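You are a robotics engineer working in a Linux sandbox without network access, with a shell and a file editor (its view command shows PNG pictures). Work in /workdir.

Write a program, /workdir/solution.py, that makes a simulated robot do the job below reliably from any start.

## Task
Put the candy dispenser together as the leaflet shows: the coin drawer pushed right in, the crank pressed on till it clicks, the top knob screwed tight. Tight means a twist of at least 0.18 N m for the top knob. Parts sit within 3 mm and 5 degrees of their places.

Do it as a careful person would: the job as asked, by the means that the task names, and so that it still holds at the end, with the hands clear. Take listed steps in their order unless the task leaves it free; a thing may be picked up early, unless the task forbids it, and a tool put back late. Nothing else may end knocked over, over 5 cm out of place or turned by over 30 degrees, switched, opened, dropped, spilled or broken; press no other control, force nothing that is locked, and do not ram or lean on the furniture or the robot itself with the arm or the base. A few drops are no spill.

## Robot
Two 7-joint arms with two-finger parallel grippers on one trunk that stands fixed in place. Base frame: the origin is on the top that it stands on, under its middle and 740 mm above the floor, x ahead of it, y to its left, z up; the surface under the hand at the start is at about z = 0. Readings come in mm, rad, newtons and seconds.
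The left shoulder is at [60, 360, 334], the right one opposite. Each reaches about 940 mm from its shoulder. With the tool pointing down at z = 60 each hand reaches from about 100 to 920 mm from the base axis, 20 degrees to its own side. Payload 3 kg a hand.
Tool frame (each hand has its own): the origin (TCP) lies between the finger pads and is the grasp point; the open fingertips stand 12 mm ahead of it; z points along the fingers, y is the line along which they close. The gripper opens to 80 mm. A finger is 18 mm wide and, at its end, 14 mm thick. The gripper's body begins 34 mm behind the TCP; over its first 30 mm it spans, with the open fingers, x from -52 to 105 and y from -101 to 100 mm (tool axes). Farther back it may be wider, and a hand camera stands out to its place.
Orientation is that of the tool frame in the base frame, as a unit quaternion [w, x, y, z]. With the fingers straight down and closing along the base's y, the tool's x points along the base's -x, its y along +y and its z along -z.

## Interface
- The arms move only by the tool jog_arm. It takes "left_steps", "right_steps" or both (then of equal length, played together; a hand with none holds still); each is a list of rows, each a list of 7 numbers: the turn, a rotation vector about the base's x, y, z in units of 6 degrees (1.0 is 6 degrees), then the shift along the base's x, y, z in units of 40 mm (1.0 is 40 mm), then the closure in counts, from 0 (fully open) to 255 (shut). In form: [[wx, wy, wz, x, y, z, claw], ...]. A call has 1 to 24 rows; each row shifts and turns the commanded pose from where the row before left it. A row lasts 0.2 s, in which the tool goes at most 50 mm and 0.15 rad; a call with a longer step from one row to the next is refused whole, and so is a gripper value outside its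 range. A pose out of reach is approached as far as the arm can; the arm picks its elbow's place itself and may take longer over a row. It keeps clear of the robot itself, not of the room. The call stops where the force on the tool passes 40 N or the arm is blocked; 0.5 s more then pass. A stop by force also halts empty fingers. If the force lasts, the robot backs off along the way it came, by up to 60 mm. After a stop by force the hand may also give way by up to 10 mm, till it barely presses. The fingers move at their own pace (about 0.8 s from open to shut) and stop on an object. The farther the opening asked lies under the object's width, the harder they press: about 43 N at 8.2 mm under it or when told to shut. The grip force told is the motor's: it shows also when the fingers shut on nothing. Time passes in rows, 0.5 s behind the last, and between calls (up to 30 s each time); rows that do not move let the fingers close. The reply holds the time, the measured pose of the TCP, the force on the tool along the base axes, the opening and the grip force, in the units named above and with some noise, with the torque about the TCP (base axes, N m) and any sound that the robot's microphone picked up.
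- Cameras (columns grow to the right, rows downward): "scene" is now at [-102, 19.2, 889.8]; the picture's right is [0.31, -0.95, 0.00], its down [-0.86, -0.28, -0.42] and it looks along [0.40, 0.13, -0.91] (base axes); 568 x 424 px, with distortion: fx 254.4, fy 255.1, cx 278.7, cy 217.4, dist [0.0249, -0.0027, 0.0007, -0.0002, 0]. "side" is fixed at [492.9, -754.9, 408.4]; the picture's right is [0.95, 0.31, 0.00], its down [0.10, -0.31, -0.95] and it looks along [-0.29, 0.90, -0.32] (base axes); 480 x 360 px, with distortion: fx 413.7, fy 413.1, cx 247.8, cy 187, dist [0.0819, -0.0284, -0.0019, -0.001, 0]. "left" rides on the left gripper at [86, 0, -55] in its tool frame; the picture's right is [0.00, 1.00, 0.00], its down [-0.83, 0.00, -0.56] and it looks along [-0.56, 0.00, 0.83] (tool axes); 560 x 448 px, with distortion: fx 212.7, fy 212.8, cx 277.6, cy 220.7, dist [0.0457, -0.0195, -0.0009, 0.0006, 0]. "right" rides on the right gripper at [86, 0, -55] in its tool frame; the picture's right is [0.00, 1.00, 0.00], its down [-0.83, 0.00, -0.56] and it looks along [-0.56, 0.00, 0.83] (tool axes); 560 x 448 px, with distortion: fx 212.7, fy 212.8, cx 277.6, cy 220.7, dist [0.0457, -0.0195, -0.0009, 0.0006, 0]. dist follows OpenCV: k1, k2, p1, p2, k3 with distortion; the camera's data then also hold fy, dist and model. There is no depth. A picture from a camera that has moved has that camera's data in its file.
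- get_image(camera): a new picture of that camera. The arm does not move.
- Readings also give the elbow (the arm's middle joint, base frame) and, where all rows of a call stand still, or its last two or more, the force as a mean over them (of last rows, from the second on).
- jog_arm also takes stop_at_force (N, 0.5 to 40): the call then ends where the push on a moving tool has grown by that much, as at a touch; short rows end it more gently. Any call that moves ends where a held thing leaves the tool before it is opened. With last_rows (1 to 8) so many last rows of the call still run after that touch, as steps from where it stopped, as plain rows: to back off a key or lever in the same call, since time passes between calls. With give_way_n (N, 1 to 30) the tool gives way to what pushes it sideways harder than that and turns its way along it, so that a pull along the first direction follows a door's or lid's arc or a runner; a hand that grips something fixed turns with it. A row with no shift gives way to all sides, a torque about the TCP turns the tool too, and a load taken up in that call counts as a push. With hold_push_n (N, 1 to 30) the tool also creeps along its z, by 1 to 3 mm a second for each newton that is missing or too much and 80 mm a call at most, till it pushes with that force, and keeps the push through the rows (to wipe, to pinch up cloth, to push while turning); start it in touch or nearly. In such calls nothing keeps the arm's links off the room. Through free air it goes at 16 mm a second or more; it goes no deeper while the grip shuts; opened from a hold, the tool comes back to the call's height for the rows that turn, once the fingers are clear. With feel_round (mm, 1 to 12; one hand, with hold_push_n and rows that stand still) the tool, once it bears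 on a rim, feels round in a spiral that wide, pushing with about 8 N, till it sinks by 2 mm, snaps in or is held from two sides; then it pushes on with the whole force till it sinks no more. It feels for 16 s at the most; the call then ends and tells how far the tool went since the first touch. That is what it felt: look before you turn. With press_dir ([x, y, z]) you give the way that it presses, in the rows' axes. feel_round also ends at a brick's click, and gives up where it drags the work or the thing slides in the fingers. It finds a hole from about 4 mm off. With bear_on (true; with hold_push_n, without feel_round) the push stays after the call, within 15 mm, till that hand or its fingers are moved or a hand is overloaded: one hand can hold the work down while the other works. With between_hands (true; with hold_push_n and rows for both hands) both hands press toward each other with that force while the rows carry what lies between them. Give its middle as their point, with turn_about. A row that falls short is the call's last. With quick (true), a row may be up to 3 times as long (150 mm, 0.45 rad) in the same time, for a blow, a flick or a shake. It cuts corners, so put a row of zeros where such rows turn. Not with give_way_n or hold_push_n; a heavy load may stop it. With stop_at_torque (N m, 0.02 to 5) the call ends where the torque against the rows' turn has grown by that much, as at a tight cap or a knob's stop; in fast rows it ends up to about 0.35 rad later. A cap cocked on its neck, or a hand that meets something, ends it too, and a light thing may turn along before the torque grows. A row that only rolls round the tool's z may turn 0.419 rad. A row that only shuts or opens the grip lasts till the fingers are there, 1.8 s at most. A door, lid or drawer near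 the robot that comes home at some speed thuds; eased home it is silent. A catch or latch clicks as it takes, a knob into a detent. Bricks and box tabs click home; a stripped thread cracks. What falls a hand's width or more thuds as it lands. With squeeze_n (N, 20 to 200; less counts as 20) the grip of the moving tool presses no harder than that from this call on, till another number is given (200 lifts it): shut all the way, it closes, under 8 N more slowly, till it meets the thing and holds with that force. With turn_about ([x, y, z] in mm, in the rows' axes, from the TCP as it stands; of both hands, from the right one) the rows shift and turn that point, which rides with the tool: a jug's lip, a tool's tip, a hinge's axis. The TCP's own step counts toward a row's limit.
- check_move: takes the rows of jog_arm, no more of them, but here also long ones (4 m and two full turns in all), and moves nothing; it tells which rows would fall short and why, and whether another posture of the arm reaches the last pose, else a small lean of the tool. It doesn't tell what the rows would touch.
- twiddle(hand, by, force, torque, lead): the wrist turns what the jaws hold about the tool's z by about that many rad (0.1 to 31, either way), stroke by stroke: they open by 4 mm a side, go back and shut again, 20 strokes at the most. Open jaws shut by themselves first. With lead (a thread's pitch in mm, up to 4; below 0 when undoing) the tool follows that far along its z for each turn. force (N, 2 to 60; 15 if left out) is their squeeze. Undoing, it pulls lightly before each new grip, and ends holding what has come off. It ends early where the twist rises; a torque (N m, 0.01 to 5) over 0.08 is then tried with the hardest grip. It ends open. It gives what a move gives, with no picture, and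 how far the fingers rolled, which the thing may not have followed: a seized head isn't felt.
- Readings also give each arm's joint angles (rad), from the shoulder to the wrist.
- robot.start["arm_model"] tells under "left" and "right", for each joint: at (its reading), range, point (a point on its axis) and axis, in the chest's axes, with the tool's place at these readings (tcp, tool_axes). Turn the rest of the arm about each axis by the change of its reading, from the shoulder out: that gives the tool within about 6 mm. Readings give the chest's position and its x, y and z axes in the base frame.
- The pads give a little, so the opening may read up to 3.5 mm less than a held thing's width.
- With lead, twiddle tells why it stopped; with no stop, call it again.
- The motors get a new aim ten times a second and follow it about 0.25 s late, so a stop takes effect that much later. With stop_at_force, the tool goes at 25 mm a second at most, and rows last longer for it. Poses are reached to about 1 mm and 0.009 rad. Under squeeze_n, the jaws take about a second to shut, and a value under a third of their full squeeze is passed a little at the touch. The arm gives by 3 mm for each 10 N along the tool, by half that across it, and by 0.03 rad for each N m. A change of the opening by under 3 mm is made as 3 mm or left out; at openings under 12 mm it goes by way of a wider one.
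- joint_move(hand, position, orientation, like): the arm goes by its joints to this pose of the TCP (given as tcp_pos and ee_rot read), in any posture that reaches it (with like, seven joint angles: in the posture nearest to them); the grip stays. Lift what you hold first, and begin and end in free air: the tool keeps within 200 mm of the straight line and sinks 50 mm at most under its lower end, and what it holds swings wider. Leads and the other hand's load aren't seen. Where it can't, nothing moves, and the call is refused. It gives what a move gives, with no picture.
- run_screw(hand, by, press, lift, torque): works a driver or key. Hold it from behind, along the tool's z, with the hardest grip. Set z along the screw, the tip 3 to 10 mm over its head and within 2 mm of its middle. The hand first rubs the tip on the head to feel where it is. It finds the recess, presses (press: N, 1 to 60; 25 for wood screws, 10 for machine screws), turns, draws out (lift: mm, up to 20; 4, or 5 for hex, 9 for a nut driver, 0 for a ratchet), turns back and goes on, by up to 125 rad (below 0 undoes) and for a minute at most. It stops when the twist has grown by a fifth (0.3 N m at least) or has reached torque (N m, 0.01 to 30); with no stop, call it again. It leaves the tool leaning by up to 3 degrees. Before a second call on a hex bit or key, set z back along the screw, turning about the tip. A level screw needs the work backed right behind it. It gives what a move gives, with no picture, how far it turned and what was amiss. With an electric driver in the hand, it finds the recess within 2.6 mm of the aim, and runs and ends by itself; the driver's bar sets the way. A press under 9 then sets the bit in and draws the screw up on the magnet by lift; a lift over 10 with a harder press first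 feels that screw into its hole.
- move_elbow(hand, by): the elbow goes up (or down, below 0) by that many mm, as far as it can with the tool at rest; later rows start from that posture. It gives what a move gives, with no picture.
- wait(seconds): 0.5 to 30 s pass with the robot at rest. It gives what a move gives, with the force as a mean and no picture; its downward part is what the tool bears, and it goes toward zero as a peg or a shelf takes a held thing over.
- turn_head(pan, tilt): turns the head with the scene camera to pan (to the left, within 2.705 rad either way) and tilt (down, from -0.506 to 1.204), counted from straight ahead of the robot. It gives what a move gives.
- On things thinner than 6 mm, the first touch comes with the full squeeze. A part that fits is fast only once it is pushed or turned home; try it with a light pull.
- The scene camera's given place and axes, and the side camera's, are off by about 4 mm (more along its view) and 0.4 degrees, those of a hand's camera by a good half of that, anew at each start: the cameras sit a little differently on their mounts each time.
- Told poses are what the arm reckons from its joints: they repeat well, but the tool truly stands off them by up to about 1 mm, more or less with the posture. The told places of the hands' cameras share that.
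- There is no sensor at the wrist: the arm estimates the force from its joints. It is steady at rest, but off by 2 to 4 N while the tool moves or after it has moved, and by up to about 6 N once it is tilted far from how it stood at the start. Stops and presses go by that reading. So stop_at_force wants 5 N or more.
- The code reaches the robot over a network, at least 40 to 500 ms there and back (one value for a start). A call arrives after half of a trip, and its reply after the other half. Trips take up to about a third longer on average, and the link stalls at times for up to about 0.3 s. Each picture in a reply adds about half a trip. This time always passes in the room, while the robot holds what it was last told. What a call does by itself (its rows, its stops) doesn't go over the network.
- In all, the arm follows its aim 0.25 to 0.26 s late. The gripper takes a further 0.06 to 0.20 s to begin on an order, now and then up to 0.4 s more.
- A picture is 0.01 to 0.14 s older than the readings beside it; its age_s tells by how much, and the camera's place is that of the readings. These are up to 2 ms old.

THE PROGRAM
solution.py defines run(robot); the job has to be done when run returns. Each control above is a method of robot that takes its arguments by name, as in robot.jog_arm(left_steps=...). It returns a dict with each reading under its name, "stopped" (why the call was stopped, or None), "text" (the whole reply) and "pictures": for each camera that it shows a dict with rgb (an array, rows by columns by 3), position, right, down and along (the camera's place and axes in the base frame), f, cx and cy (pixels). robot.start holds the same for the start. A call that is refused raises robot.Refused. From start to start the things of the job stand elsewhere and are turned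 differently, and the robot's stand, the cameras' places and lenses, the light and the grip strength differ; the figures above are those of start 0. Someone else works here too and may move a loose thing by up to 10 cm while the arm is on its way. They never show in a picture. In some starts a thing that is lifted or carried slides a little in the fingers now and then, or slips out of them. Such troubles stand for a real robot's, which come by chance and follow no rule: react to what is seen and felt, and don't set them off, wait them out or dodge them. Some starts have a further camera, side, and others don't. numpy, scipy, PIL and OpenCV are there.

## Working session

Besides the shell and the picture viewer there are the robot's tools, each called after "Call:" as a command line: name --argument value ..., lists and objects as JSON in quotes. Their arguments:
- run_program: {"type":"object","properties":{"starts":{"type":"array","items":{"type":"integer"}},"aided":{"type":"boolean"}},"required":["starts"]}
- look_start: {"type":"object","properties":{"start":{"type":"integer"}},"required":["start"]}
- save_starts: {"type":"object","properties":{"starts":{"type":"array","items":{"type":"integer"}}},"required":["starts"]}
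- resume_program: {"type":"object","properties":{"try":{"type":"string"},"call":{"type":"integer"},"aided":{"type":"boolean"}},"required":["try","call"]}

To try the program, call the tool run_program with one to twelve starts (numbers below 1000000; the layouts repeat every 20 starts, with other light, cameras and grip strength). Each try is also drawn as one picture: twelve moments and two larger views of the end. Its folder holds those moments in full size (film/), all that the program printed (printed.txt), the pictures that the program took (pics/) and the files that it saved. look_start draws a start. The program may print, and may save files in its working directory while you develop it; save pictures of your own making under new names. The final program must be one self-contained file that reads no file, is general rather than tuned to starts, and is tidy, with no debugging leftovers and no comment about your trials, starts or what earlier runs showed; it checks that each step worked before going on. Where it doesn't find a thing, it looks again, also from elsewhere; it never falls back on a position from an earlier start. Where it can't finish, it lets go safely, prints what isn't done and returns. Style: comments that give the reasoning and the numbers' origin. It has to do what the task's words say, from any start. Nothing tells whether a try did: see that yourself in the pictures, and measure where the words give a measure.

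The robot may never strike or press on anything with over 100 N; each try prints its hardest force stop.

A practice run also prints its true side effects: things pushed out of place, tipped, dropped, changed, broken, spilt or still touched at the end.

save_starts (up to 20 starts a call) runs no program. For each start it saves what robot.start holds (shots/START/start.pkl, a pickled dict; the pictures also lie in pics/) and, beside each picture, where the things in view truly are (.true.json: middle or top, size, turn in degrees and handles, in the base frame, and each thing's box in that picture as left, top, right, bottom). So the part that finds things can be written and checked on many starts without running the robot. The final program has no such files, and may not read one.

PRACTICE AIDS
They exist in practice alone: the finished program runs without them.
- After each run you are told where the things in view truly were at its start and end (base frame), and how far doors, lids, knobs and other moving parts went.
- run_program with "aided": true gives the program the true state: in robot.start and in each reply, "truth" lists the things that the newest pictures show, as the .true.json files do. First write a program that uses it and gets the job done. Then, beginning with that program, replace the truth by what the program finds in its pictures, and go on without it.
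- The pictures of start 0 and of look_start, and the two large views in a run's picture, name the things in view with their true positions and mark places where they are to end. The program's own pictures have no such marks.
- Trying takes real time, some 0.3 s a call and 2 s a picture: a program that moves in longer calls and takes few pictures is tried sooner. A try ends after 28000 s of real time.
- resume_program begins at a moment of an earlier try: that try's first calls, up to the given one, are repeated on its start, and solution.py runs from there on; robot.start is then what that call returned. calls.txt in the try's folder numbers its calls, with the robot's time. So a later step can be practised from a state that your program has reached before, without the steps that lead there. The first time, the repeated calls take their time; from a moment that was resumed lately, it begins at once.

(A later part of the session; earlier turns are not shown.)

```bash
cd /workdir && cat src/27_finding.py src/30_arms.py
```

```text
# ---------------------------------------------------------------------------
# Finding things: each has a pattern of colours that is slid over maps of the table
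# ---------------------------------------------------------------------------

CELL = 3.0                                       # of the maps
WORKSPACE = np.array([[-60.0, -780.0], [720.0, 780.0]])


def ramp(value, low, high):
    return np.clip((value - low) / (high - low), 0.0, 1.0)


def table_colour(view, logs):
    """The table's own colour throughout the picture: its sheen makes it paler in places."""
    ground = np.stack(np.meshgrid(np.arange(60, 620, 8), np.arange(-560, 561, 8), [0]), -1).reshape(-1, 3)
    pixels = view.pixels(ground)
    samples = view.sample(pixels[view.inside(pixels) & ~view.hidden(ground)][None], logs)[0]
    greenness = samples[:, 1] - samples[:, ::2].mean(1)
    usual = np.median(samples[greenness > 0.6 * np.percentile(greenness, 85)], 0)
    small = cv2.resize(logs, None, fx=1 / 8, fy=1 / 8, interpolation=cv2.INTER_AREA) - usual
    local = np.zeros_like(small)
    for _ in range(4):
        off = small - local
        like = (np.abs(off[..., ::2] - off[..., 1:2]).max(2) < 0.04) & (np.abs(off[..., 1]) < 0.4)
        weight = np.repeat(like[..., None], 3, 2).astype(np.float32)
        local = cv2.GaussianBlur(weight * small, (0, 0), 5.0) / (cv2.GaussianBlur(weight, (0, 0), 5.0) + 0.03)
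    return usual + cv2.resize(local, logs.shape[1::-1])


def colour_kinds(view):
    """How well each pixel goes with each kind of surface, from 0 to 1.

    Light and colour cast differ, so colours are taken against the table's, in logarithms.
    """
    logs = np.log(view.smooth + 4.0)
    logs -= table_colour(view, logs)
    bright, redder, bluer = logs[..., 1], logs[..., 0] - logs[..., 1], logs[..., 2] - logs[..., 1]
    red = ramp(redder, 0.5, 0.9)
    yellow = ramp(redder - bluer, 0.2, 0.45) * (1 - red) * ramp(bright, -0.8, -0.45)
    plain = (1 - red) * (1 - yellow)
    # Shadows darken the table but leave it green; where it is very dark or very bright, hue tells nothing.
    neutral = plain * np.max([ramp(redder + bluer, 0.08, 0.22), ramp(bright, 0.45, 0.7), ramp(-bright, 1.2, 1.6)], 0)
    return dict(red=red, yellow=yellow, table=plain - neutral, black=neutral * ramp(-bright, 0.05, 0.35),
                grey=neutral * ramp(bright, -0.8, -0.45), white=neutral * ramp(bright, -0.05, 0.25),
                haze=plain * ramp(bright, -0.8, -0.45) * ramp(bluer, 0.005, 0.07))


def hoops(*radii):
    return np.array([radius * level(angle)[:2] for radius in radii
                     for angle in np.linspace(0.0, 2 * math.pi, max(6, round(radius)), endpoint=False)])


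def patch(x0, x1, y0, y1):
    return np.array([(x, y) for x in np.arange(x0, x1 + 0.1, CELL) for y in np.arange(y0, y1 + 0.1, CELL)])


def both_sides(points):
    return np.concatenate([points, points * [1.0, -1.0]])


def quarters(kind, z, points):
    """Clues that ask for the kind on every side: the edge of a large thing would satisfy half of a whole hoop."""
    side = 2 * (points[:, 0] > 0) + (points[:, 1] > 0)
    return [(kind, z, points[side == k], True) for k in range(4)]


def spokes(first, half):
    return np.array([radius * level((first + third + side) * DEG)[:2]
                     for third in (0, 120, 240) for side in (-half, 0, half) for radius in (21, 27)])


class Pattern:
    """A way for a thing to lie. `rest` is its pose then, `turns` are the bearings that differ.

    Each clue gives a kind of surface, the height and the points at which it is looked for,
    and whether it must be there or must not.
    """

    def __init__(self, clues, turns=(0.0,), rest=None):
        self.clues, self.turns, self.rest = clues, np.array(turns) * DEG, pose() if rest is None else rest


ALL_ROUND = range(0, 360, 10)
PATTERNS = {   # the large ones first, since what is found hides what lies behind it
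    "base": [Pattern([("red", 120, hoops(24, 38, 48), True), ("red", 120, hoops(70, 88), False)])],
    "leaflet": [Pattern([("white", 0, patch(-204, 204, -91, -82), True), ("table", 0, patch(-204, 204, -111, -102), True),
                         *(("table", 0, patch(side * 228 - 12, side * 228 + 12, -105, -90), True) for side in (-1, 1))],
                        range(0, 360, 3))],
    "dome": [Pattern([("red", 8, hoops(20, 32, 42), True), ("table", 8, hoops(54, 60), True)])],
    "guard": [Pattern([("yellow", 0, hoops(37), True), ("yellow", 0, spokes(60, 9), True),
                       ("yellow", 0, np.concatenate([spokes(0, 28), hoops(47)]), False)], range(0, 120, 8))],
    "wheel": [Pattern([("white", 8, hoops(37), True), ("white", 8, spokes(60, 22), True),
                       ("white", 8, spokes(0, 14), False), ("table", 8, hoops(50), True)], range(0, 120, 8))],
    "gasket": [Pattern([("black", 8, hoops(44.5), True), ("table", 8, hoops(15, 30), True), ("table", 8, hoops(58), True)])],
    "drawer": [Pattern([("black", 16, patch(-51, 0, -26, 26), True), ("black", 16, patch(8, 23, -4.5, 4.5), True),
                        ("table", 16, both_sides(patch(12, 27, 16, 31)), True),
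                        ("table", 16, np.concatenate([both_sides(patch(-51, -9, 37, 40)), patch(-65, -62, -27, 27)]), True)],
                       ALL_ROUND)],
    "ring": [Pattern([("grey", 8, hoops(37.6), True), ("table", 8, hoops(8, 16, 25), True), ("table", 8, hoops(50), True)])],
    "globe": [Pattern([*quarters("haze", 50, hoops(38, 46, 54)), ("table", 50, hoops(76, 86), True)])],
    "knob": [Pattern([("grey", 22, hoops(3, 7, 10), True), *quarters("table", 22, hoops(20, 23, 27))])],
    "crank": [Pattern([("grey", 16, patch(6, 9, -19.5, 19.5), True), ("grey", 16, patch(-9, -3, -3, 3), True),
                       ("table", 16, both_sides(patch(-12, -6, 15, 24)), True), ("table", 16, patch(20, 23, -24, 24), True),
                       ("table", 16, both_sides(patch(0, 15, 31, 34)), True), ("table", 16, patch(-27, -21, -12, 12), True)],
                      ALL_ROUND, pose([-13.0, 0.0, 11.7], turn(11 * DEG * ASIDE))),   # it lies with its hub raised
              Pattern([("grey", 28, patch(-3, 3, -19.5, 19.5), True), ("grey", 28, both_sides(patch(-3, 3, 15, 21)), True),
                       *(("table", 28, patch(side * 15 - 1.5, side * 15 + 1.5, -24, 24), True) for side in (-1, 1)),
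                       *(("table", 28, patch(-6, 6, side * 32 - 1.5, side * 32 + 1.5), True) for side in (-1, 1))],
                      range(0, 180, 10), pose(rotation=turn(-90 * DEG * ASIDE)))],    # or stands on its hub
}
# The base once its top is covered by the wheel, and once the dome is on.
STACKED = Pattern([("red", 120, hoops(50, 53), True), ("table", 120, hoops(15, 30, 42), False), ("red", 120, hoops(70, 88), False)])
TOPPED = Pattern([("red", 238, hoops(20, 32, 42), True), ("red", 238, hoops(60, 70), False)])

# The score from which a find is trusted: between the best false and the worst true one in survey pictures.
CLEAR = dict(base=0.5, leaflet=0.45, dome=0.6, guard=0.45, wheel=0.58, gasket=0.5, drawer=0.55, ring=0.6,
             globe=0.25, knob=0.58, crank=0.58)


class Maps:
    """What the views show on level planes over a part of the table."""

    def __init__(self, views, bounds=WORKSPACE):
        self.views = views
        self.cells = np.stack(np.meshgrid(*(np.arange(low, high, CELL) for low, high in bounds.T), [0.0], indexing="ij"),
                              -1)[:, :, 0]
        self.kinds = [colour_kinds(view) for view in views]
        self.blocks, self.planes = [], {}

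    def hide(self, blocks):
        """From now on, leave out what lies in or behind these blocks."""
        self.blocks += [(*row[:5], row[5] + 6.0, row[6]) for row in blocks]   # their places are not known better

    def plane(self, z):
        """For each view, the cells' pixels and how much it counts there: most where it looks straight down."""
        points = self.cells + z * UP
        sparse = points[1::3, 1::3]

        def share(hidden):
            return cv2.resize(1.0 - hidden.reshape(sparse.shape[:2]).astype(np.float32), points.shape[1::-1])

        if z not in self.planes:
            pixels = [view.pixels(points) for view in self.views]
            self.planes[z] = pixels, [share(view.hidden(sparse.reshape(-1, 3), margin=3.0)) * view.inside(at)
                                      * unit(view.eye - points)[..., 2].astype(np.float32) ** 4
                                      for view, at in zip(self.views, pixels)], 0
        pixels, weights, done = self.planes[z]
        weights = [weight * share(behind_blocks(sparse.reshape(-1, 3), view.eye, self.blocks[done:]))
                   for view, weight in zip(self.views, weights)]
        self.planes[z] = pixels, weights, len(self.blocks)
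        return pixels, weights

    def layer(self, kind, z):
        """The weighted sum of that kind over the views, and the sum of the weights."""
        pixels, weights = self.plane(z)
        return (sum(weight * view.sample(at, kinds[kind])
                    for view, kinds, at, weight in zip(self.views, self.kinds, pixels, weights)), sum(weights))

    def find(self, patterns, allowed):
        """The pose at which one of the patterns fits best among the allowed cells; its support is 1 at best."""
        best = Fit(None, 0.0, 0)
        for pattern in patterns:
            layers = {(kind, z): self.layer(kind, z) for kind, z in {clue[:2] for clue in pattern.clues}}
            for angle in pattern.turns:
                score = allowed.astype(np.float32)
                for kind, z, points, wanted in pattern.clues:
                    offsets = np.round(points @ spin(angle)[:2, :2].T / CELL).astype(int)
                    half = np.abs(offsets).max(0)
                    kernel = np.zeros(2 * half + 1, np.float32)
                    np.add.at(kernel, tuple((offsets + half).T), 1.0 / len(offsets))
                    there, seen = (cv2.filter2D(image, -1, kernel, borderType=cv2.BORDER_CONSTANT)
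                                   for image in layers[kind, z])
                    share = (there + 0.02 * (kind == "table")) / (seen + 0.03)   # what is not seen may well be table
                    score *= share if wanted else 1 - share
                cell = np.unravel_index(np.argmax(score), score.shape)
                if score[cell] > best.support:
                    best = Fit(pose(self.cells[cell], spin(angle)) @ pattern.rest, float(score[cell]), 0)
        return best

    def table(self):
        """The corners of the table's top: the hull of the largest green patch."""
        there, seen = self.layer("table", 0)
        green = cv2.morphologyEx((there > 0.6 * seen + 0.02).astype(np.uint8), cv2.MORPH_OPEN, np.ones((9, 9), np.uint8))
        _, labels, stats, _ = cv2.connectedComponentsWithStats(green)
        patch_cells = self.cells[labels == 1 + np.argmax(stats[1:, cv2.CC_STAT_AREA])]
        return cv2.convexHull(patch_cells[:, :2].astype(np.float32))[:, 0]


def depth_within(corners, points):
    """How far inside a convex polygon the points are."""
    sides = unit(np.roll(corners, -1, 0) - corners)
    inward = sides[:, ::-1] * [-1.0, 1.0]
    return (points[..., :2] @ inward.T - (corners * inward).sum(1)).min(-1)


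# ---------------------------------------------------------------------------
# The arms' geometry and the room that they have
# ---------------------------------------------------------------------------

class Chain:
    """An arm's joints. Every method takes many postures at once."""

    # Balls that cover the links, measured in pictures of the arm: the joint at whose
    # point they are anchored, their offsets along the axes of two joints, their radius.
    LINKS = (
        [(1, 1, side, 2, 0, 60) for side in (-72, 0, 72)]                  # shoulder
        + [(1, 2, out, 2, 0, 60) for out in (100, 190, 280)]               # upper arm
        + [(3, 3, side, 2, 0, 60) for side in (-55, 55)]                   # elbow
        + [(5, 4, -back, 5, 0, 60) for back in (380, 300, 220)]            # forearm
        + [(5, 4, -back, 5, side, size) for back, size in ((140, 42), (70, 46), (0, 54)) for side in (-72, 0, 72)]
        + [(6, 6, -back, 5, 0, 52) for back in (75, 120)])                 # wrist
    SHOULDER, UPPER, WRIST = slice(0, 3), slice(0, 11), slice(17, None)
    SIZES = np.array([link[-1] for link in LINKS], float)

    def __init__(self, start, hand):
        model = start["arm_model"][hand]
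        chest = pose(start["chest position"], np.array(start["chest axes"], float).T)
        self.rest = np.array(model["at"], float)
        self.low, self.high = np.array(model["range"], float).T
        self.points = carry(chest, model["point"])
        self.axes = unit(np.array(model["axis"], float) @ chest[:3, :3].T)
        self.tool = chest @ pose(model["tcp"], Rotation.from_matrix(np.array(model["tool_axes"]).T).as_matrix())
        self.sense = np.sign(self.axes[0, 2])   # the two arms count their rolling joints in opposite senses
        self.cross = np.array([[[0, -z, y], [z, 0, -x], [-y, x, 0]] for x, y, z in self.axes])

    def frames(self, joints):
        """The tool's poses, and a point and the direction of each joint's axis."""
        change = np.atleast_2d(joints) - self.rest
        count = len(change)
        rotation, shift = np.broadcast_to(np.eye(3), (count, 3, 3)), np.zeros((count, 3))
        points, axes = np.empty((count, 7, 3)), np.empty((count, 7, 3))
        for j, cross in enumerate(self.cross):
            points[:, j], axes[:, j] = rotation @ self.points[j] + shift, rotation @ self.axes[j]
            angle = change[:, j, None, None]
            rotation = rotation @ (np.eye(3) + np.sin(angle) * cross + (1 - np.cos(angle)) * (cross @ cross))
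            shift = points[:, j] - rotation @ self.points[j]
        tools = np.zeros((count, 4, 4))
        tools[:, :3, :3], tools[:, :3, 3] = rotation @ self.tool[:3, :3], rotation @ self.tool[:3, 3] + shift
        tools[:, 3, 3] = 1.0
        return tools, points, axes

    def solve(self, goals, joints, rounds, ease=0.0):
        """Joints that reach the goals with the least motion, as jog_arm finds them.

        Also gives what is left of the way and how freely the tool can move there.
        With `ease`, the spare freedom is used to keep the joints off their limits.
        """
        lever = 300.0   # mm that count as much as a radian
        for step in range(rounds + 1):
            tools, points, axes = self.frames(joints)
            swing = goals[..., :3, :3] @ tools[:, :3, :3].transpose(0, 2, 1)
            sine = (swing - swing.transpose(0, 2, 1))[:, [2, 0, 1], [1, 2, 0]] / 2
            angle = np.arctan2(np.linalg.norm(sine, axis=1), (np.trace(swing, axis1=1, axis2=2) - 1) / 2)
            error = np.concatenate([(goals[..., :3, 3] - tools[:, :3, 3]) / lever, angle[:, None] * unit(sine + 1e-8)], 1)
            size = np.linalg.norm(error, axis=1)
            columns = np.concatenate([np.cross(axes, tools[:, None, :3, 3] - points) / lever, axes], 2)
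            square = columns.transpose(0, 2, 1) @ columns
            if step == rounds:
                return joints, size, np.sqrt(np.maximum(np.linalg.eigvalsh(square)[:, 0], 0.0))
            share = (2 * joints - self.low - self.high) / (self.high - self.low)
            drift = -ease * share ** 3 * (step < rounds - 4)
            error = error * np.minimum(1.0, 0.5 / np.maximum(size, 1e-9))[:, None] - (drift[:, None] @ columns)[:, 0]
            move = (columns @ np.linalg.solve(square + 1e-3 * np.eye(6), error[..., None]))[..., 0]
            joints = np.clip(joints + move + drift, self.low, self.high)

    def balls(self, joints):
        _, points, axes = self.frames(joints)
        axes[:, ::2] *= self.sense
        return np.stack([points[:, anchor] + first * axes[:, i] + second * axes[:, j]
                         for anchor, i, first, j, second, _ in self.LINKS], 1)

    def seeds(self, position):
        """Postures to start a search from: the elbow up or to either side, the wrist every way."""
        towards = self.sense * bearing(position - self.points[1])
        return np.clip([[towards + elbow, 0.4, -elbow, 2.0, roll, bend, twist]
                        for elbow in (-0.9, 0.0, 0.9)
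                        for roll, bend in ((0.0, 1.0), (1.6, 1.3), (-1.6, 1.3))
                        for twist in (-2.4, 0.8)], self.low, self.high)


def hand_balls(gap):
    """Balls that cover the hand (rows of x, y, z, radius in the tool frame); the first six are the fingers."""
    return np.array(
        [(0, side * (gap / 2 + y), z, 10) for y, z in ((7, 2), (14, -12), (19, -27)) for side in (-1, 1)]
        + [(0, y, -52, 24) for y in np.linspace(-84, 84, 7)] + [(0, y, -80, 33) for y in np.linspace(-70, 70, 5)]
        + [(-40, -8, -56, 17), (-40, 8, -56, 17), (-38, 0, -84, 22)]      # the plate on its back
        + [(90, -9, -64, 21), (90, 9, -64, 21), (58, 0, -82, 24)]         # the camera on its bracket
        + [(0, 0, -135, 48), (58, 0, -142, 34), (-58, 0, -142, 34)], float)


def block(frame, half=(0.0, 0.0), radius=0.0, top=0.0, middle=(0.0, 0.0)):
    """An upright box with rounded corners that stands on the table: a row for `room_left`."""
    x, y, _ = carry(frame, [*middle, 0.0])
    return x, y, bearing(frame[:3, 0]), *half, radius, top


def room_left(centres, radii, blocks, enough=80.0):
    """The least distance from any of the balls (last axis but one) to any of the blocks, unless that is ample."""
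    least = np.full(centres.shape[:-1], 1e3)
    xs, ys, lowest = centres[..., 0].copy(), centres[..., 1].copy(), centres[..., 2] - radii
    for x, y, angle, half_x, half_y, radius, top in blocks:
        reach = enough + np.max(radii) + radius + math.hypot(half_x, half_y)
        near = np.nonzero((lowest < top + 60.0) & (np.abs(xs - x) < reach) & (np.abs(ys - y) < reach))
        cos, sin, east, north, above = math.cos(angle), math.sin(angle), xs[near] - x, ys[near] - y, centres[..., 2][near] - top
        long, wide = np.abs(cos * east + sin * north) - half_x, np.abs(cos * north - sin * east) - half_y
        beside = np.hypot(np.maximum(long, 0.0), np.maximum(wide, 0.0)) + np.minimum(np.maximum(long, wide), 0.0) - radius
        distance = np.hypot(np.maximum(beside, 0.0), np.maximum(above, 0.0)) + np.minimum(np.maximum(beside, above), 0.0)
        least[near] = np.minimum(least[near], distance)
    return (least - radii).min(-1)


def ball_gap(centres, radii, others, other_radii):
    """The least distance between two sets of balls."""
    square = ((centres ** 2).sum(-1)[..., :, None] + (others ** 2).sum(-1)[..., None, :]
              - 2 * centres @ np.swapaxes(others, -1, -2))
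    return (np.sqrt(np.maximum(square, 0.0)) - radii[:, None] - other_radii).min((-1, -2))


def robot_blocks(chains):
    """The camera mast (foot, plate and the pole that leans back) and the arms' feet and columns."""
    origin = pose()
    blocks = [block(origin, radius=60, top=50), block(origin, (100, 35), 2, 112, (-25, 0))]
    blocks += [block(origin, radius=32, top=z, middle=(25 - 0.21 * z, 0)) for z in (250, 400, 550, 700, 950)]
    for chain in chains:
        foot = pose(chain.points[0])
        blocks += [block(foot, radius=57, top=330), block(foot, (55, 75), 20, 60, (-80, 0))]
        blocks += [block(foot, (30, 0), radius, top, (-30, 0)) for radius, top in ((72, 45), (66, 90), (60, 140))]
    return blocks


def shunned_balls(chains):
    """What the robot keeps its hands out of round the arms' feet, as check_move tells it to about 2 mm."""
    feet = [chain.points[0] for chain in chains]
    balls = np.array([(foot[0] + ahead, foot[1] - inward * np.sign(foot[1]), z, radius) for foot in feet
                      for ahead, inward, z, radius in ((5, 6, 67, 97), (5, 6, 119, 93), (0, 0, 225, 86), (-79, -6, 71, 93))])
    return balls[:, :3], balls[:, 3]


def behind_blocks(points, eye, blocks):
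    """Which of the points any of the blocks holds or hides from `eye`."""
    hidden = np.zeros(len(points), bool)
    for x, y, angle, half_x, half_y, radius, top in blocks:
        to_block = inverse(pose([x, y, 0.0], spin(angle)))
        local, source = carry(to_block, points), carry(to_block, eye)
        if half_x or half_y:
            corner = np.array([half_x + radius, half_y + radius, top])
            hidden |= behind_box(local, source, -corner, corner)
        else:
            hidden |= behind_drum(local, source, radius, 0.0, top)
    return hidden
```

```bash
cd /workdir && cat src/40_motion.py src/50_rig.py src/60_survey.py
```

```text
# ---------------------------------------------------------------------------
# Planning and making moves
# ---------------------------------------------------------------------------

SAFE_HEIGHT = 320.0   # nothing on the table, the finished dispenser included, is higher than 290 mm

# mm a row of 0.2 s. A touch at 10 mm/s jolts with up to 40 N, so nothing is met faster.
FAST, BRISK, SLOW, CREEP = 42.0, 24.0, 8.0, 1.5
NO_LOAD = np.zeros((0, 4))


def sample_ways(ways):
    """Poses along ways that have equally many corners: an array of ways by poses."""
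    corners = np.array(ways)
    samples = [corners[:, 0]]
    for start, end in zip(corners.swapaxes(0, 1), corners.swapaxes(0, 1)[1:]):
        shift, swing = (end - start)[:, :3, 3], turn_vector(end[:, :3, :3] @ start[:, :3, :3].swapaxes(1, 2))
        count = math.ceil(max(np.linalg.norm(shift, axis=1).max() / 45.0, np.linalg.norm(swing, axis=1).max() / 0.3, 0.1))
        for share in np.arange(1, count + 1) / count:
            samples.append(start.copy())
            samples[-1][:, :3, 3] += share * shift
            samples[-1][:, :3, :3] = turn(share * swing) @ start[:, :3, :3]
    return np.stack(samples, 1)


def place_balls(tools, balls):
    return tools[..., None, :3, 3] + balls[:, :3] @ np.swapaxes(tools[..., :3, :3], -1, -2)


def load_balls(name, frame):
    """The balls that cover a part at that pose."""
    balls = PARTS[name].balls
    return np.column_stack([carry(frame, balls[:, :3]), balls[:, 3]])


def overhead(tool, load=NO_LOAD):
    """The pose straight above at which the hand and its load clear everything on the table."""
    balls = np.concatenate([hand_balls(80.0), load])
    lowest = (carry(tool, balls[:, :3])[:, 2] - balls[:, 3]).min()
    return shifted(tool, max(SAFE_HEIGHT - lowest, 0.0) * UP)


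class Plan:
    """A way for an arm, with the postures along it. `index` tells which of the ways offered it is."""

    def __init__(self, arm, index, way, path, cost):
        self.arm, self.index, self.way, self.path, self.cost = arm, index, way, path, cost
        self.grip = self.twin = self.goal = None   # what the way is for; set by whoever offered it


class Arm:
    def __init__(self, rig, name):
        self.rig, self.name = rig, name
        self.chain = Chain(rig.reply, name)
        self.parkings = self.find_parkings()
        self.mount = MOUNT
        self.set_gap(self.gap)
        self.holds, self.held = None, None   # the name of what it holds, and that thing's pose in the tool frame
        self.width, self.came_from = 0.0, None   # the opening with which that was taken, and where it lay
        self.way_back = []                   # poses that lead back to free air, should a step fail
        self.barred = []                     # postures that the robot would not go to in the present step

    def reading(self, key):
        return np.array(self.rig.reply[f"{self.name}_{key}"], float)

    @property
    def tool(self):
        return pose(self.reading("tcp_pos"), Rotation.from_quat(np.roll(self.reading("ee_rot"), -1)).as_matrix())

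    @property
    def joints(self):
        return self.reading("joint angles")

    @property
    def gap(self):
        return float(self.reading("finger_gap"))

    @property
    def force(self):
        return self.reading("wrist_force")

    @property
    def load(self):
        return load_balls(self.holds, self.held) if self.holds in PARTS else NO_LOAD

    @property
    def aloft(self):
        return apart(self.tool, overhead(self.tool, self.load))[0] < 25.0

    @property
    def other(self):
        return next(arm for arm in self.rig.arms if arm is not self)

    def balls(self, joints=None):
        """The centres and radii of the balls that cover the arm, its hand and its load, in one posture or many."""
        joints = self.joints if joints is None else joints
        hand = np.concatenate([hand_balls(self.gap), self.load])
        centres = np.concatenate([self.chain.balls(joints), place_balls(self.chain.frames(joints)[0], hand)], 1)
        return centres.reshape(-1, 3), np.tile(np.concatenate([Chain.SIZES, hand[:, 3]]), len(centres))

    def room_from(self, postures, centres, radii):
        """For each of the postures, how far it is from these balls."""
        own, sizes = self.balls(postures)
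        return ball_gap(own.reshape(len(postures), -1, 3), sizes[:len(sizes) // len(postures)], centres, radii)

    # The margins below allow for the coarse balls and for things being known to about 5 mm.

    def hand_room(self, tools, gap, load, blocks):
        """How much room the hand has at these poses."""
        hand = np.concatenate([hand_balls(gap), load])
        centres = place_balls(tools, hand)
        margin = np.full(len(hand), 7.0)
        margin[:6] = margin[len(hand) - len(load):] = 3.0
        body = slice(6, len(hand) - len(load))
        over_table = (centres[..., body, 2] - hand[body, 3]).min(-1)
        return np.min([room_left(centres, hand[:, 3] + margin, blocks), 10.0 * over_table,
                       room_left(centres, hand[:, 3] + 3.0, self.rig.fixed)], 0)

    def berth(self, tools, gap):
        """How far the hand stays out of what the robot shuns. It gives the fingertips 5 mm more."""
        hand = hand_balls(gap)[:-3]
        return ball_gap(place_balls(tools, hand), hand[:, 3] + 5.0 * (np.arange(len(hand)) < 2), *self.rig.shunned)

    def link_room(self, joints, gap, load, blocks, other):
        """How much room the links have in these postures, and the hand against the links of both arms."""
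        links, sizes = self.chain.balls(joints), Chain.SIZES
        hand = np.concatenate([hand_balls(gap), load])
        centres = place_balls(self.chain.frames(joints)[0], hand)
        moving, wrist = slice(Chain.SHOULDER.stop, None), Chain.WRIST
        return np.min([
            room_left(links[:, moving], sizes[moving] + 12.0, blocks),
            room_left(links[:, 6:], sizes[6:] + 5.0, self.rig.fixed),
            (links[..., 2] - sizes).min(1) - 15.0,
            ball_gap(centres, hand[:, 3], links[:, Chain.UPPER], sizes[Chain.UPPER]) - 8.0,
            ball_gap(links[:, wrist], sizes[wrist], links[:, Chain.SHOULDER], sizes[Chain.SHOULDER]) - 5.0,
            ball_gap(np.concatenate([links, centres], 1), np.concatenate([sizes, hand[:, 3]]), *other) - 15.0], 0)

    def plans(self, ways, gap, load, blocks, other, tall=(), here=False):
        """Those of the ways that the arm can follow, the best first; with `here`, from its present posture.

        The whole arm keeps off `blocks` and the balls `other`; only the hand may come close to `tall`.
        """
        poses = sample_ways(ways)
        hand_room, berth = self.hand_room(poses, gap, load, blocks).min(1), self.berth(poses, gap).min(1)
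        blocks = blocks + list(tall)
        open_ways = np.flatnonzero((hand_room >= 0) & (berth > -2.0))
        if not len(open_ways):
            return []
        seeds = [self.joints[None] if here else np.vstack([self.joints, self.chain.seeds(poses[k, -1, :3, 3])])
                 for k in open_ways]
        index = np.repeat(open_ways, [len(group) for group in seeds])
        joints = np.concatenate(seeds)
        # The posture is chosen where the way is deepest, and followed back to the beginning.
        order = list(range(poses.shape[1]))
        if not here:
            deepest = int(np.argmin(poses[open_ways[0], :, 2, 3]))
            joints = self.chain.solve(poses[index, deepest], joints, 24, ease=0.15)[0]
            for step in order[deepest::-1]:
                joints = self.chain.solve(poses[index, step], joints, 2)[0]
        path, room = np.zeros((len(index), 0, 7)), hand_room[index]
        slack, freedom = np.full(len(index), 9.0), np.full(len(index), 9.0)
        for step in order:
            joints, error, free = self.chain.solve(poses[index, step], joints, 2)
            slack = np.minimum(slack, np.minimum(joints - self.chain.low, self.chain.high - joints).min(1))
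            freedom = np.minimum(freedom, free)
            room = np.minimum(room, self.link_room(joints, gap, load, blocks, other))
            keep = (error < 0.01) & (slack > 0.06) & (freedom > 0.07) & (room >= 0)
            path = np.concatenate([path, joints[:, None]], 1)
            index, path, joints, slack, freedom, room = (
                item[keep] for item in (index, path, joints, slack, freedom, room))
            if not len(index):
                return []
        cost = (2.0 * np.maximum(1 - room / 30.0, 0) ** 2 + 3.0 * np.maximum(1 - slack / 0.45, 0) ** 2
                + 3.0 * np.maximum(1 - freedom / 0.25, 0) ** 2 + 0.08 * np.linalg.norm(path[:, 0] - self.joints, axis=1)
                + np.maximum(10.0 - berth[index], 0.0) ** 2 / 20.0)
        found = []
        for k in np.argsort(cost):
            known = any(plan.index == index[k] and np.abs(plan.path[0] - path[k, 0]).max() < 0.6 for plan in found)
            if not known and not self.is_barred(path[k]):
                found.append(Plan(self, int(index[k]), ways[index[k]], path[k], float(cost[k])))
        return found

    def is_barred(self, path):
        return any(np.abs(path[-1] - joints).max() < 0.25 for joints in self.barred)

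    def row(self, shift=(0.0, 0.0, 0.0), swing=(0.0, 0.0, 0.0)):
        return [*(np.array(swing) / (6 * DEG)).tolist(), *(np.array(shift) / 40.0).tolist(), self.claw]

    def rows(self, start, end, pace):
        shift, swing = end[:3, 3] - start[:3, 3], turn_vector(end[:3, :3] @ start[:3, :3].T)
        count = max(1, math.ceil(max(np.linalg.norm(shift) / pace,
                                     np.linalg.norm(swing) / min(0.14, max(pace / 250.0, 0.02)))))
        return [self.row(shift / count, swing / count)] * count

    def jog(self, rows, **options):
        """Play the rows; tells why they were stopped, or None."""
        for first in range(0, len(rows), 24):
            self.rig.call("jog_arm", **{f"{self.name}_steps": rows[first:first + 24]}, **options)
            if self.rig.reply["stopped"]:
                break
        return self.rig.reply["stopped"]

    def follow(self, *goals, pace=FAST, rest=0, gently=0.0):
        """Go through the poses on straight lines, slowly for the first `gently` mm.

        `rest` rows at the end let the arm come to rest.
        """
        rows, start = [], self.tool
        if gently:
            start = between(start, goals[0], min(gently / max(apart(start, goals[0])[0], 1.0), 1.0))
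            rows = self.rows(self.tool, start, SLOW)
        for goal in goals:
            rows += self.rows(start, goal, pace) + [self.row()]   # a still row keeps the corner from being cut
            start = goal
        stopped = self.jog(rows[:-1] + [self.row()] * rest)
        distance, angle = apart(self.tool, start)
        if stopped or distance > 12.0 or angle > 0.1:
            raise Trouble(f"the {self.name} hand did not get where it was sent")

    def advance(self, goal, **options):
        """Go on to a pose, and remember the way back."""
        if apart(self.tool, goal)[0] > 5.0:
            self.way_back.insert(0, self.tool)
            self.follow(goal, **options)

    def settle(self, goal, pace=SLOW):
        """Go to a pose as exactly as the joints' friction allows."""
        self.follow(goal, pace=pace, rest=2)
        owed = np.zeros(3)   # the corrections that the hand has not followed
        for _ in range(3):
            if np.all(np.less(apart(self.tool, goal), (0.6, 0.006))):
                break
            self.follow(goal, pace=pace, rest=2)
            owed += (goal - self.tool)[:3, 3]
            if np.linalg.norm(owed) > 1.8:   # it bears on something, and would jump once that is gone
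                self.jog([self.row(-owed)])
                break

    def feel(self, shift, force, pace):
        """Creep by `shift` till something is met; tells whether it was."""
        return bool(self.jog(self.rows(pose(), pose(shift), pace) + [self.row()], stop_at_force=force))

    def creep(self, goal, force=6.0, pace=CREEP):
        """Creep to a pose; gives how far short of it something was met, or 0.

        The force reading wavers by 4 N, so a touch counts only once it comes twice at the same place.
        """
        short = math.inf
        for _ in range(5):
            if not self.feel(goal[:3, 3] - self.tool[:3, 3], force, pace):
                return 0.0
            before, short = short, apart(self.tool, goal)[0]
            if before - short < 1.0:
                break
        return short

    def set_gap(self, gap):
        """The opening to take on during the next move."""
        self.claw = float(np.clip(255.0 * (1 - gap / 80.0), 0.0, 255.0))

    def grip(self, gap):
        self.set_gap(gap)
        self.jog([self.row()])

    def seize(self, name, width):
        """Shut the jaws on a thing of that width; tells whether they did. The pads give by up to 3.5 mm."""
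        self.grip(0.0)
        if max(width - 5.0, 1.5) < self.gap < width + 3.0:
            self.holds, self.width = name, self.gap
        return self.holds == name

    def relax(self, way):
        """Ease a push that way. The arm is springy, and would jump ahead as the jaws open."""
        self.jog([self.row()] * 4, hold_push_n=4.0, press_dir=way.tolist())

    def release(self):
        self.holds = None
        self.grip(self.gap + 18.0)

    def postures(self, goals):
        """The postures that the arm will pass when it follows these poses."""
        path = [self.joints[None]]
        for goal in sample_ways([[self.tool, *goals]])[0]:
            path.append(self.chain.solve(goal, path[-1], 2)[0])
        return np.concatenate(path)

    def back_off(self):
        """Go back the way that the hand came, and up till it clears everything."""
        way = self.way_back + [overhead((self.way_back or [self.tool])[-1], self.load)]
        if max(apart(self.tool, stop)[0] for stop in way) > 5.0:
            self.rig.make_room(self, self.postures(way))
            legs = list(zip([self.tool, *way], way))
            try:
                self.follow(*way, gently=24.0)
            finally:   # should it stop on the way, what lies behind it is not gone again
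                detours = [sum(apart(self.tool, end)[0] for end in leg) - apart(*leg)[0] for leg in legs]
                self.way_back = way[np.argmin(detours):]
        self.way_back = []

    def can_follow(self, goals):
        """Whether the robot itself expects to get along these poses."""
        poses = [self.tool, *goals]
        rows = [self.row(end[:3, 3] - start[:3, 3], turn_vector(end[:3, :3] @ start[:3, :3].T))
                for start, end in zip(poses, poses[1:])]
        return "would fall short" not in self.rig.robot.check_move(**{f"{self.name}_steps": rows})["text"]

    def free_room(self, joints):
        """How much room the whole arm has in these postures."""
        tools, blocks = self.chain.frames(joints)[0], self.rig.blocks()
< truncated lines 312-352 >
...)
            if len(routes) <= attempt:
                return False
            try:
                if routes[attempt] is not None:
                    self.swing(routes[attempt])
                self.swing(goal)
                return True
            except self.rig.robot.Refused:
                log("refused", self.name)  #DBG
                continue   # the robot's own check is stricter in places: take another route
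        return False

    def find_parkings(self):
        """Postures that hold the hand high beside the work, with the shoulder turned every way."""
        side = np.sign(self.chain.points[0, 1])
        goal = tool_pose([290.0, side * 640.0, 470.0], -side * 130 * DEG)
        turns = np.linspace(-2.4, 2.4, 13)
        seeds = np.array([[first, -0.5 * math.cos(first + 0.9), -0.9 - first, 2.3, 0.0, 1.3, 0.0] for first in turns])
        joints, error, _ = self.chain.solve(goal, np.clip(seeds, self.chain.low, self.chain.high), 30)
        slack = np.minimum(joints - self.chain.low, self.chain.high - joints).min(1)
        return joints[(error < 0.01) & (slack > 0.2)]

    def look(self):
        view = View(self.rig.picture(self.name), self.tool @ self.mount, self.tool, self.gap)
        return view.past(np.column_stack(self.other.balls()))

    def past_load(self, view):
        """The view with what the hand holds counted as being in the way."""
        return view.past(load_balls(self.holds, view.tool @ self.held)) if self.holds in PARTS else view


class Rig:
    """The robot, and what it knows of the table."""

    def __init__(self, robot):
        self.robot, self.reply = robot, robot.start
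        self.arms = [Arm(self, hand) for hand in HANDS]
        self.fixed = robot_blocks([arm.chain for arm in self.arms])
        self.shunned = shunned_balls([arm.chain for arm in self.arms])
        self.table = None   # the corners of its top
        self.places = {}    # the poses of the base, the leaflet and the loose parts
        self.built = []     # the parts that have been put on the base
        self.missing = {}   # things that must be found anew, should a step fail, and where to look first
        self.sounds = ""
        self.setbacks = 0   # in the present step
        self.random = np.random.default_rng(0)

    def call(self, name, **arguments):
        self.reply = getattr(self.robot, name)(**arguments)
        self.sounds += " ".join(line for line in self.reply["text"].splitlines() if line.startswith("heard"))
        for arm in self.arms:
            told = f"{arm.name} hand): the held thing left" in self.reply["text"]
            if arm.holds and (told or arm.gap < arm.width / 2):
                self.missing[arm.holds], arm.holds = arm.tool[:3, 3], None
                raise Trouble("it slipped out of the fingers")

    def clicked(self):
        return "snap" in self.sounds or "click" in self.sounds

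    def picture(self, camera):
        return self.robot.get_image(camera=camera)["pictures"][camera]

    def on_table(self, points, margin):
        return depth_within(self.table, points) > margin

    def base_blocks(self, frame):
        blocks = [block(frame, (48, 48), 9, 100), block(frame, radius=54, top=135), block(frame, radius=7, top=270),
                  block(frame, (12, 30), 2, 95, (74, 0))]   # the drawer's handle and the crank
        if "globe" in self.built:
            blocks += [block(frame, radius=62, top=205), block(frame, radius=47, top=245),
                       block(frame, radius=15, top=285)]
        return blocks

    def blocks_of(self, name):
        frame = self.places[name]
        if name == "base":
            return self.base_blocks(frame)
        if name == "leaflet":   # 420 x 193 x 265 mm; its face leans back from its front edge
            return [block(frame, (210, 96.5 - 14 * k), 0, 53 * (k + 1), (0, 14 * k)) for k in range(5)]
        balls = load_balls(name, frame)
        middle = (balls[:, :2].min(0) + balls[:, :2].max(0)) / 2
        radius = (np.linalg.norm(balls[:, :2] - middle, axis=1) + balls[:, 3]).max()
        return [block(pose([*middle, 0.0]), radius=radius, top=(balls[:, 2] + balls[:, 3]).max())]

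    def blocks(self, near=()):
        """What stands on the table, but for the things in `near`. Till the tall ones are found, they may be anywhere."""
        rows = [row for name in self.places if name not in near for row in self.blocks_of(name)]
        if "base" not in self.places or "leaflet" not in self.places:
            rows.append(block(pose([430.0, 0.0, 0.0]), (290, 750), 0, 270))
        return rows

    def plans(self, ways, arms=None, **options):
        """Plans for either arm, the best first. The other arm is taken to get out of the way as far as it can."""
        found = []
        for arm in arms or self.arms:
            shoulder = arm.other.chain.points[1]
            for plan in arm.plans(ways, other=(shoulder[None], np.array([75.0])), **options):
                centres, radii = arm.balls(plan.path)
                near = np.linalg.norm(centres - shoulder, axis=1) < radii + 230.0
                room = arm.other.room_from(arm.other.parkings, centres[near], radii[near]).max() if near.any() else 99.0
                plan.cost += max(45.0 - room, 0.0) ** 2 / 200.0
                found += [plan] * bool(room > 17.0)
        return sorted(found, key=lambda plan: plan.cost)

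    def make_room(self, arm, path):
        """Get the other arm out of the way of these postures; tells whether it is."""
        other, swept = arm.other, arm.balls(path)
        if other.room_from(other.joints[None], *swept)[0] < 60.0 and other.aloft:
            rooms = other.room_from(other.parkings, *swept)
            for k in np.argsort(5 * np.abs(other.parkings - other.joints).max(1) - np.minimum(rooms, 60.0))[:3]:
                if rooms[k] > 15.0 and other.travel(other.parkings[k]):
                    break
        return other.room_from(other.joints[None], *swept)[0] > 15.0

    def bring(self, arm, goal):
        """Bring an arm to a posture, if need be after the other has made room for its swing."""
        swing = arm.joints + np.linspace(0.0, 1.0, 12)[:, None] * (goal - arm.joints)
        return arm.travel(goal) or (self.make_room(arm, swing) and arm.travel(goal))

    def begin(self, plans):
        """Bring an arm to the beginning of the best of the plans that can be carried out.

        After a setback the choice is shaken up, so that the same thing is not tried over and over.
        """
        plans = sorted(plans, key=lambda plan: plan.cost + 0.7 * self.setbacks * self.random.random())
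        for plan in itertools.islice((plan for plan in plans if not plan.arm.is_barred(plan.path)), 10):
            if self.make_room(plan.arm, plan.path) and self.bring(plan.arm, plan.path[0]) and plan.arm.can_follow(plan.way):
                return plan
            log("barred", plan.arm.name, plan.way[-1][:3, 3], plan.path[0], dump=plan)  #DBG
            plan.arm.barred.append(plan.path[-1])
        raise Trouble("no arm can get there")

    def park(self, arm):
        return any(arm.travel(arm.parkings[k]) for k in np.argsort(np.abs(arm.parkings - arm.joints).max(1))[:3])


# ---------------------------------------------------------------------------
# Looking over the table
# ---------------------------------------------------------------------------

EYE_HEIGHT = 445.0   # from here a hand's camera covers about 900 x 550 mm, at 2 mm a pixel
FIRST_VIEWS = ((380.0, -470.0), (380.0, 470.0), (380.0, 150.0), (380.0, -150.0))
FURTHER_VIEWS = ((230.0, -190.0), (230.0, 190.0), (560.0, 300.0), (560.0, -300.0), (200.0, 600.0), (200.0, -600.0))


def title_of(name):
    return PARTS[name].title if name in PARTS else name


def view_from(rig, place, heading=math.pi):
    """A picture straight down from above `place`, clearest towards `heading`; None if no arm gets there."""
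    eye = np.array([*place[:2], EYE_HEIGHT])
    offsets = np.array([0, 1, -1, 2, -2, 3, -3, 4, -4, 6]) * 30 * DEG
    tools = [tool_pose([0.0, 0.0, 0.0], heading + offset, 34 * DEG) for offset in offsets]   # the camera's own slant
    plans = rig.plans([[shifted(tool, eye - (tool @ MOUNT)[:3, 3])] for tool in tools],
                      [arm for arm in rig.arms if not arm.holds], gap=80.0, load=NO_LOAD, blocks=rig.blocks())
    for plan in plans:
        plan.cost += 0.6 * abs(offsets[plan.index]) + 0.002 * np.linalg.norm((plan.arm.chain.points[1] - eye)[:2])
    try:
        arm = rig.begin(plans).arm
    except Trouble:
        return None
    if np.linalg.norm((arm.other.tool[:3, 3] - eye)[:2]) < 480.0:
        rig.park(arm.other)
    arm.grip(80.0)
    return arm.look()


def square_up(rig, views, guess):
    """The base's pose from a rough place, but for which of its sides is the front."""
    if "dome" in rig.built:   # by then its turn no longer matters
        return fit(views, topped_edges, pose(guess[:3, 3], rig.places["base"][:3, :3]), [8.0, 8.0, 0.0, 0.0, 0.0, 0.0])
    fits = [fit(views, square_edges, pose(guess[:3, 3], spin(angle * DEG)), [15.0, 15.0, 0.0, 0.0, 0.0, 0.2],
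                reach=(14, 9, 6, 4, 2.5, 1.5, 1.5)) for angle in (0, 22, 45, 67)]
    return max(fits, key=lambda found: found.support)


def redness(views, side):
    """How red that side of the base is where the front has its chrome plate; None if it does not show."""
    points = carry(side, [(57.0, y, z) for y in range(-20, 21, 5) for z in range(42, 86, 5)])
    red = seen = 0.0
    for view in views:
        pixels = view.pixels(points)
        weight = np.maximum(unit(view.eye - points) @ side[:3, 0] - 0.1, 0.0) * view.inside(pixels) * ~view.hidden(points)
        red += (weight * view.sample(pixels[None], colour_kinds(view)["red"])[0]).mean()
        seen += weight.mean()
    return red / seen if seen > 0.05 else None


def find_front(rig, views):
    """Turn the base's frame to its front, the one side that is not red. Sides that do not show are looked at."""
    sides = [rig.places["base"] @ twin for twin in spins(4)]
    looked = []
    while True:
        reds = [redness(views, side) for side in sides]
        unseen = [k for k, red in enumerate(reds) if red is None]
        fronts = [k for k, red in enumerate(reds) if red is not None and red < 0.5] or unseen
        log("front", reds)  #DBG
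        if len(fronts) == 1:
            rig.places["base"] = sides[fronts[0]]
            return
        # The side away from the robot is the easier one to get before.
        left = sorted(set(fronts) - set(looked), key=lambda k: -sides[k][0, 0])
        if not left:
            raise Trouble("the base's front does not show")
        looked.append(left[0])
        view = view_from(rig, carry(sides[left[0]], 190.0 * AHEAD), bearing(-sides[left[0]][:3, 0]))
        views = views + [view] * (view is not None)


def locate(rig, views, names, bounds=WORKSPACE):
    """Note the places of those things that show clearly. Gives the best guesses for the others."""
    maps = Maps(views, bounds)
    maps.hide(rig.fixed)
    if rig.table is None:
        rig.table = maps.table()
    maps.hide([row for name in rig.places if name not in names for row in rig.blocks_of(name)])
    allowed, doubts = rig.on_table(maps.cells, 10.0), {}
    for name in (name for name in PATTERNS if name in names):
        covered = name == "base" and "wheel" in rig.built
        found = maps.find([TOPPED if "dome" in rig.built else STACKED] if covered else PATTERNS[name], allowed)
        log("find", name, found.support, at=(name, found.frame))  #DBG
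        if found.support < CLEAR[name]:
            doubts[name] = found.frame
            continue
        rig.places[name] = square_up(rig, views, found.frame).frame if name == "base" else found.frame
        maps.hide(rig.blocks_of(name))
    return doubts


def search(rig, names, first):
    """Find these things from above the places `first`; then from above the best guesses, and from all over the table."""
    views, visited, missing = [], [], list(names)
    further = [place for place in FIRST_VIEWS + FURTHER_VIEWS if place not in first]
    next_places = list(first)
    while missing:
        if not next_places:
            raise Trouble(f"the {title_of(missing[0])} is not to be found")
        visited += next_places
        views += [view for view in (view_from(rig, place) for place in next_places) if view]
        doubts = locate(rig, views, missing) if views else dict.fromkeys(missing)
        missing = list(doubts)
        guesses = [tuple(frame[:2, 3]) for frame in doubts.values() if frame is not None and len(visited) < 16]
        guesses = [place for place in guesses if min(math.dist(place, other) for other in visited) > 70.0]
        next_places, further = (guesses[:1], further) if guesses else (further[:2], further[2:])
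    if "base" in names and "dome" not in rig.built:
        find_front(rig, views)


def find_again(rig, name):
    search(rig, [name], [tuple(rig.missing[name][:2])])
    del rig.missing[name]


def check_place(rig, view, name):
    """See that neither the part has been moved, nor a tall one into the hand's way. Tells whether the part shows."""
    middle = rig.places[name][:3, 3]
    bounds = middle[:2] + np.array([[-190.0], [190.0]])
    near = [other for other in {name, "globe"} & set(rig.places) if apart(rig.places[other], rig.places[name])[0] < 300.0]
    before = dict(rig.places)
    doubts = locate(rig, [view], near, bounds)
    moved = [other for other in near if all(np.any(np.greater(apart(before[other] @ twin, rig.places[other]), (14.0, 0.35)))
                                            for twin in PARTS[other].twins)]
    rig.places = before | {other: rig.places[other] for other in moved}
    if moved:
        raise Trouble(f"the {title_of(moved[0])} has been moved")
    return name not in doubts


def measure_base(rig, views):
    """The base's pose from close views."""
    edges, turns = (topped_edges, 0.0) if "dome" in rig.built else (base_edges, 0.1)
    spread, reach = [5.0, 5.0, 0.7, 0.0, 0.0, turns], (9, 6, 4, 2.5, 1.5, 1.5)
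    found = fit(views, edges, rig.places["base"], spread, reach)
    if found.support < 0.45:
        found = best_fit(views, edges, rig.places["base"], spread, apart_by=7.0, reach=reach)
    log("base", found.support, found.count, at=("base", found.frame))  #DBG
    if found.support < 0.25 or found.count < 40:
        rig.missing["base"] = rig.places["base"][:3, 3]
        raise Trouble("the base is not where it was")
    rig.places["base"] = shifted(found.frame, -found.frame[2, 3] * UP)   # its height is known better than it is seen
    return rig.places["base"]


def survey(rig):
    """Find out where the hands' cameras truly sit, and where everything is."""
    for arm in rig.arms:
        arm.mount = true_mount(rig.reply["pictures"][arm.name], arm.gap).frame
    for arm in rig.arms:
        arm.follow(shifted(overhead(arm.tool), 70.0 * UP))
    search(rig, list(PATTERNS), FIRST_VIEWS)
```

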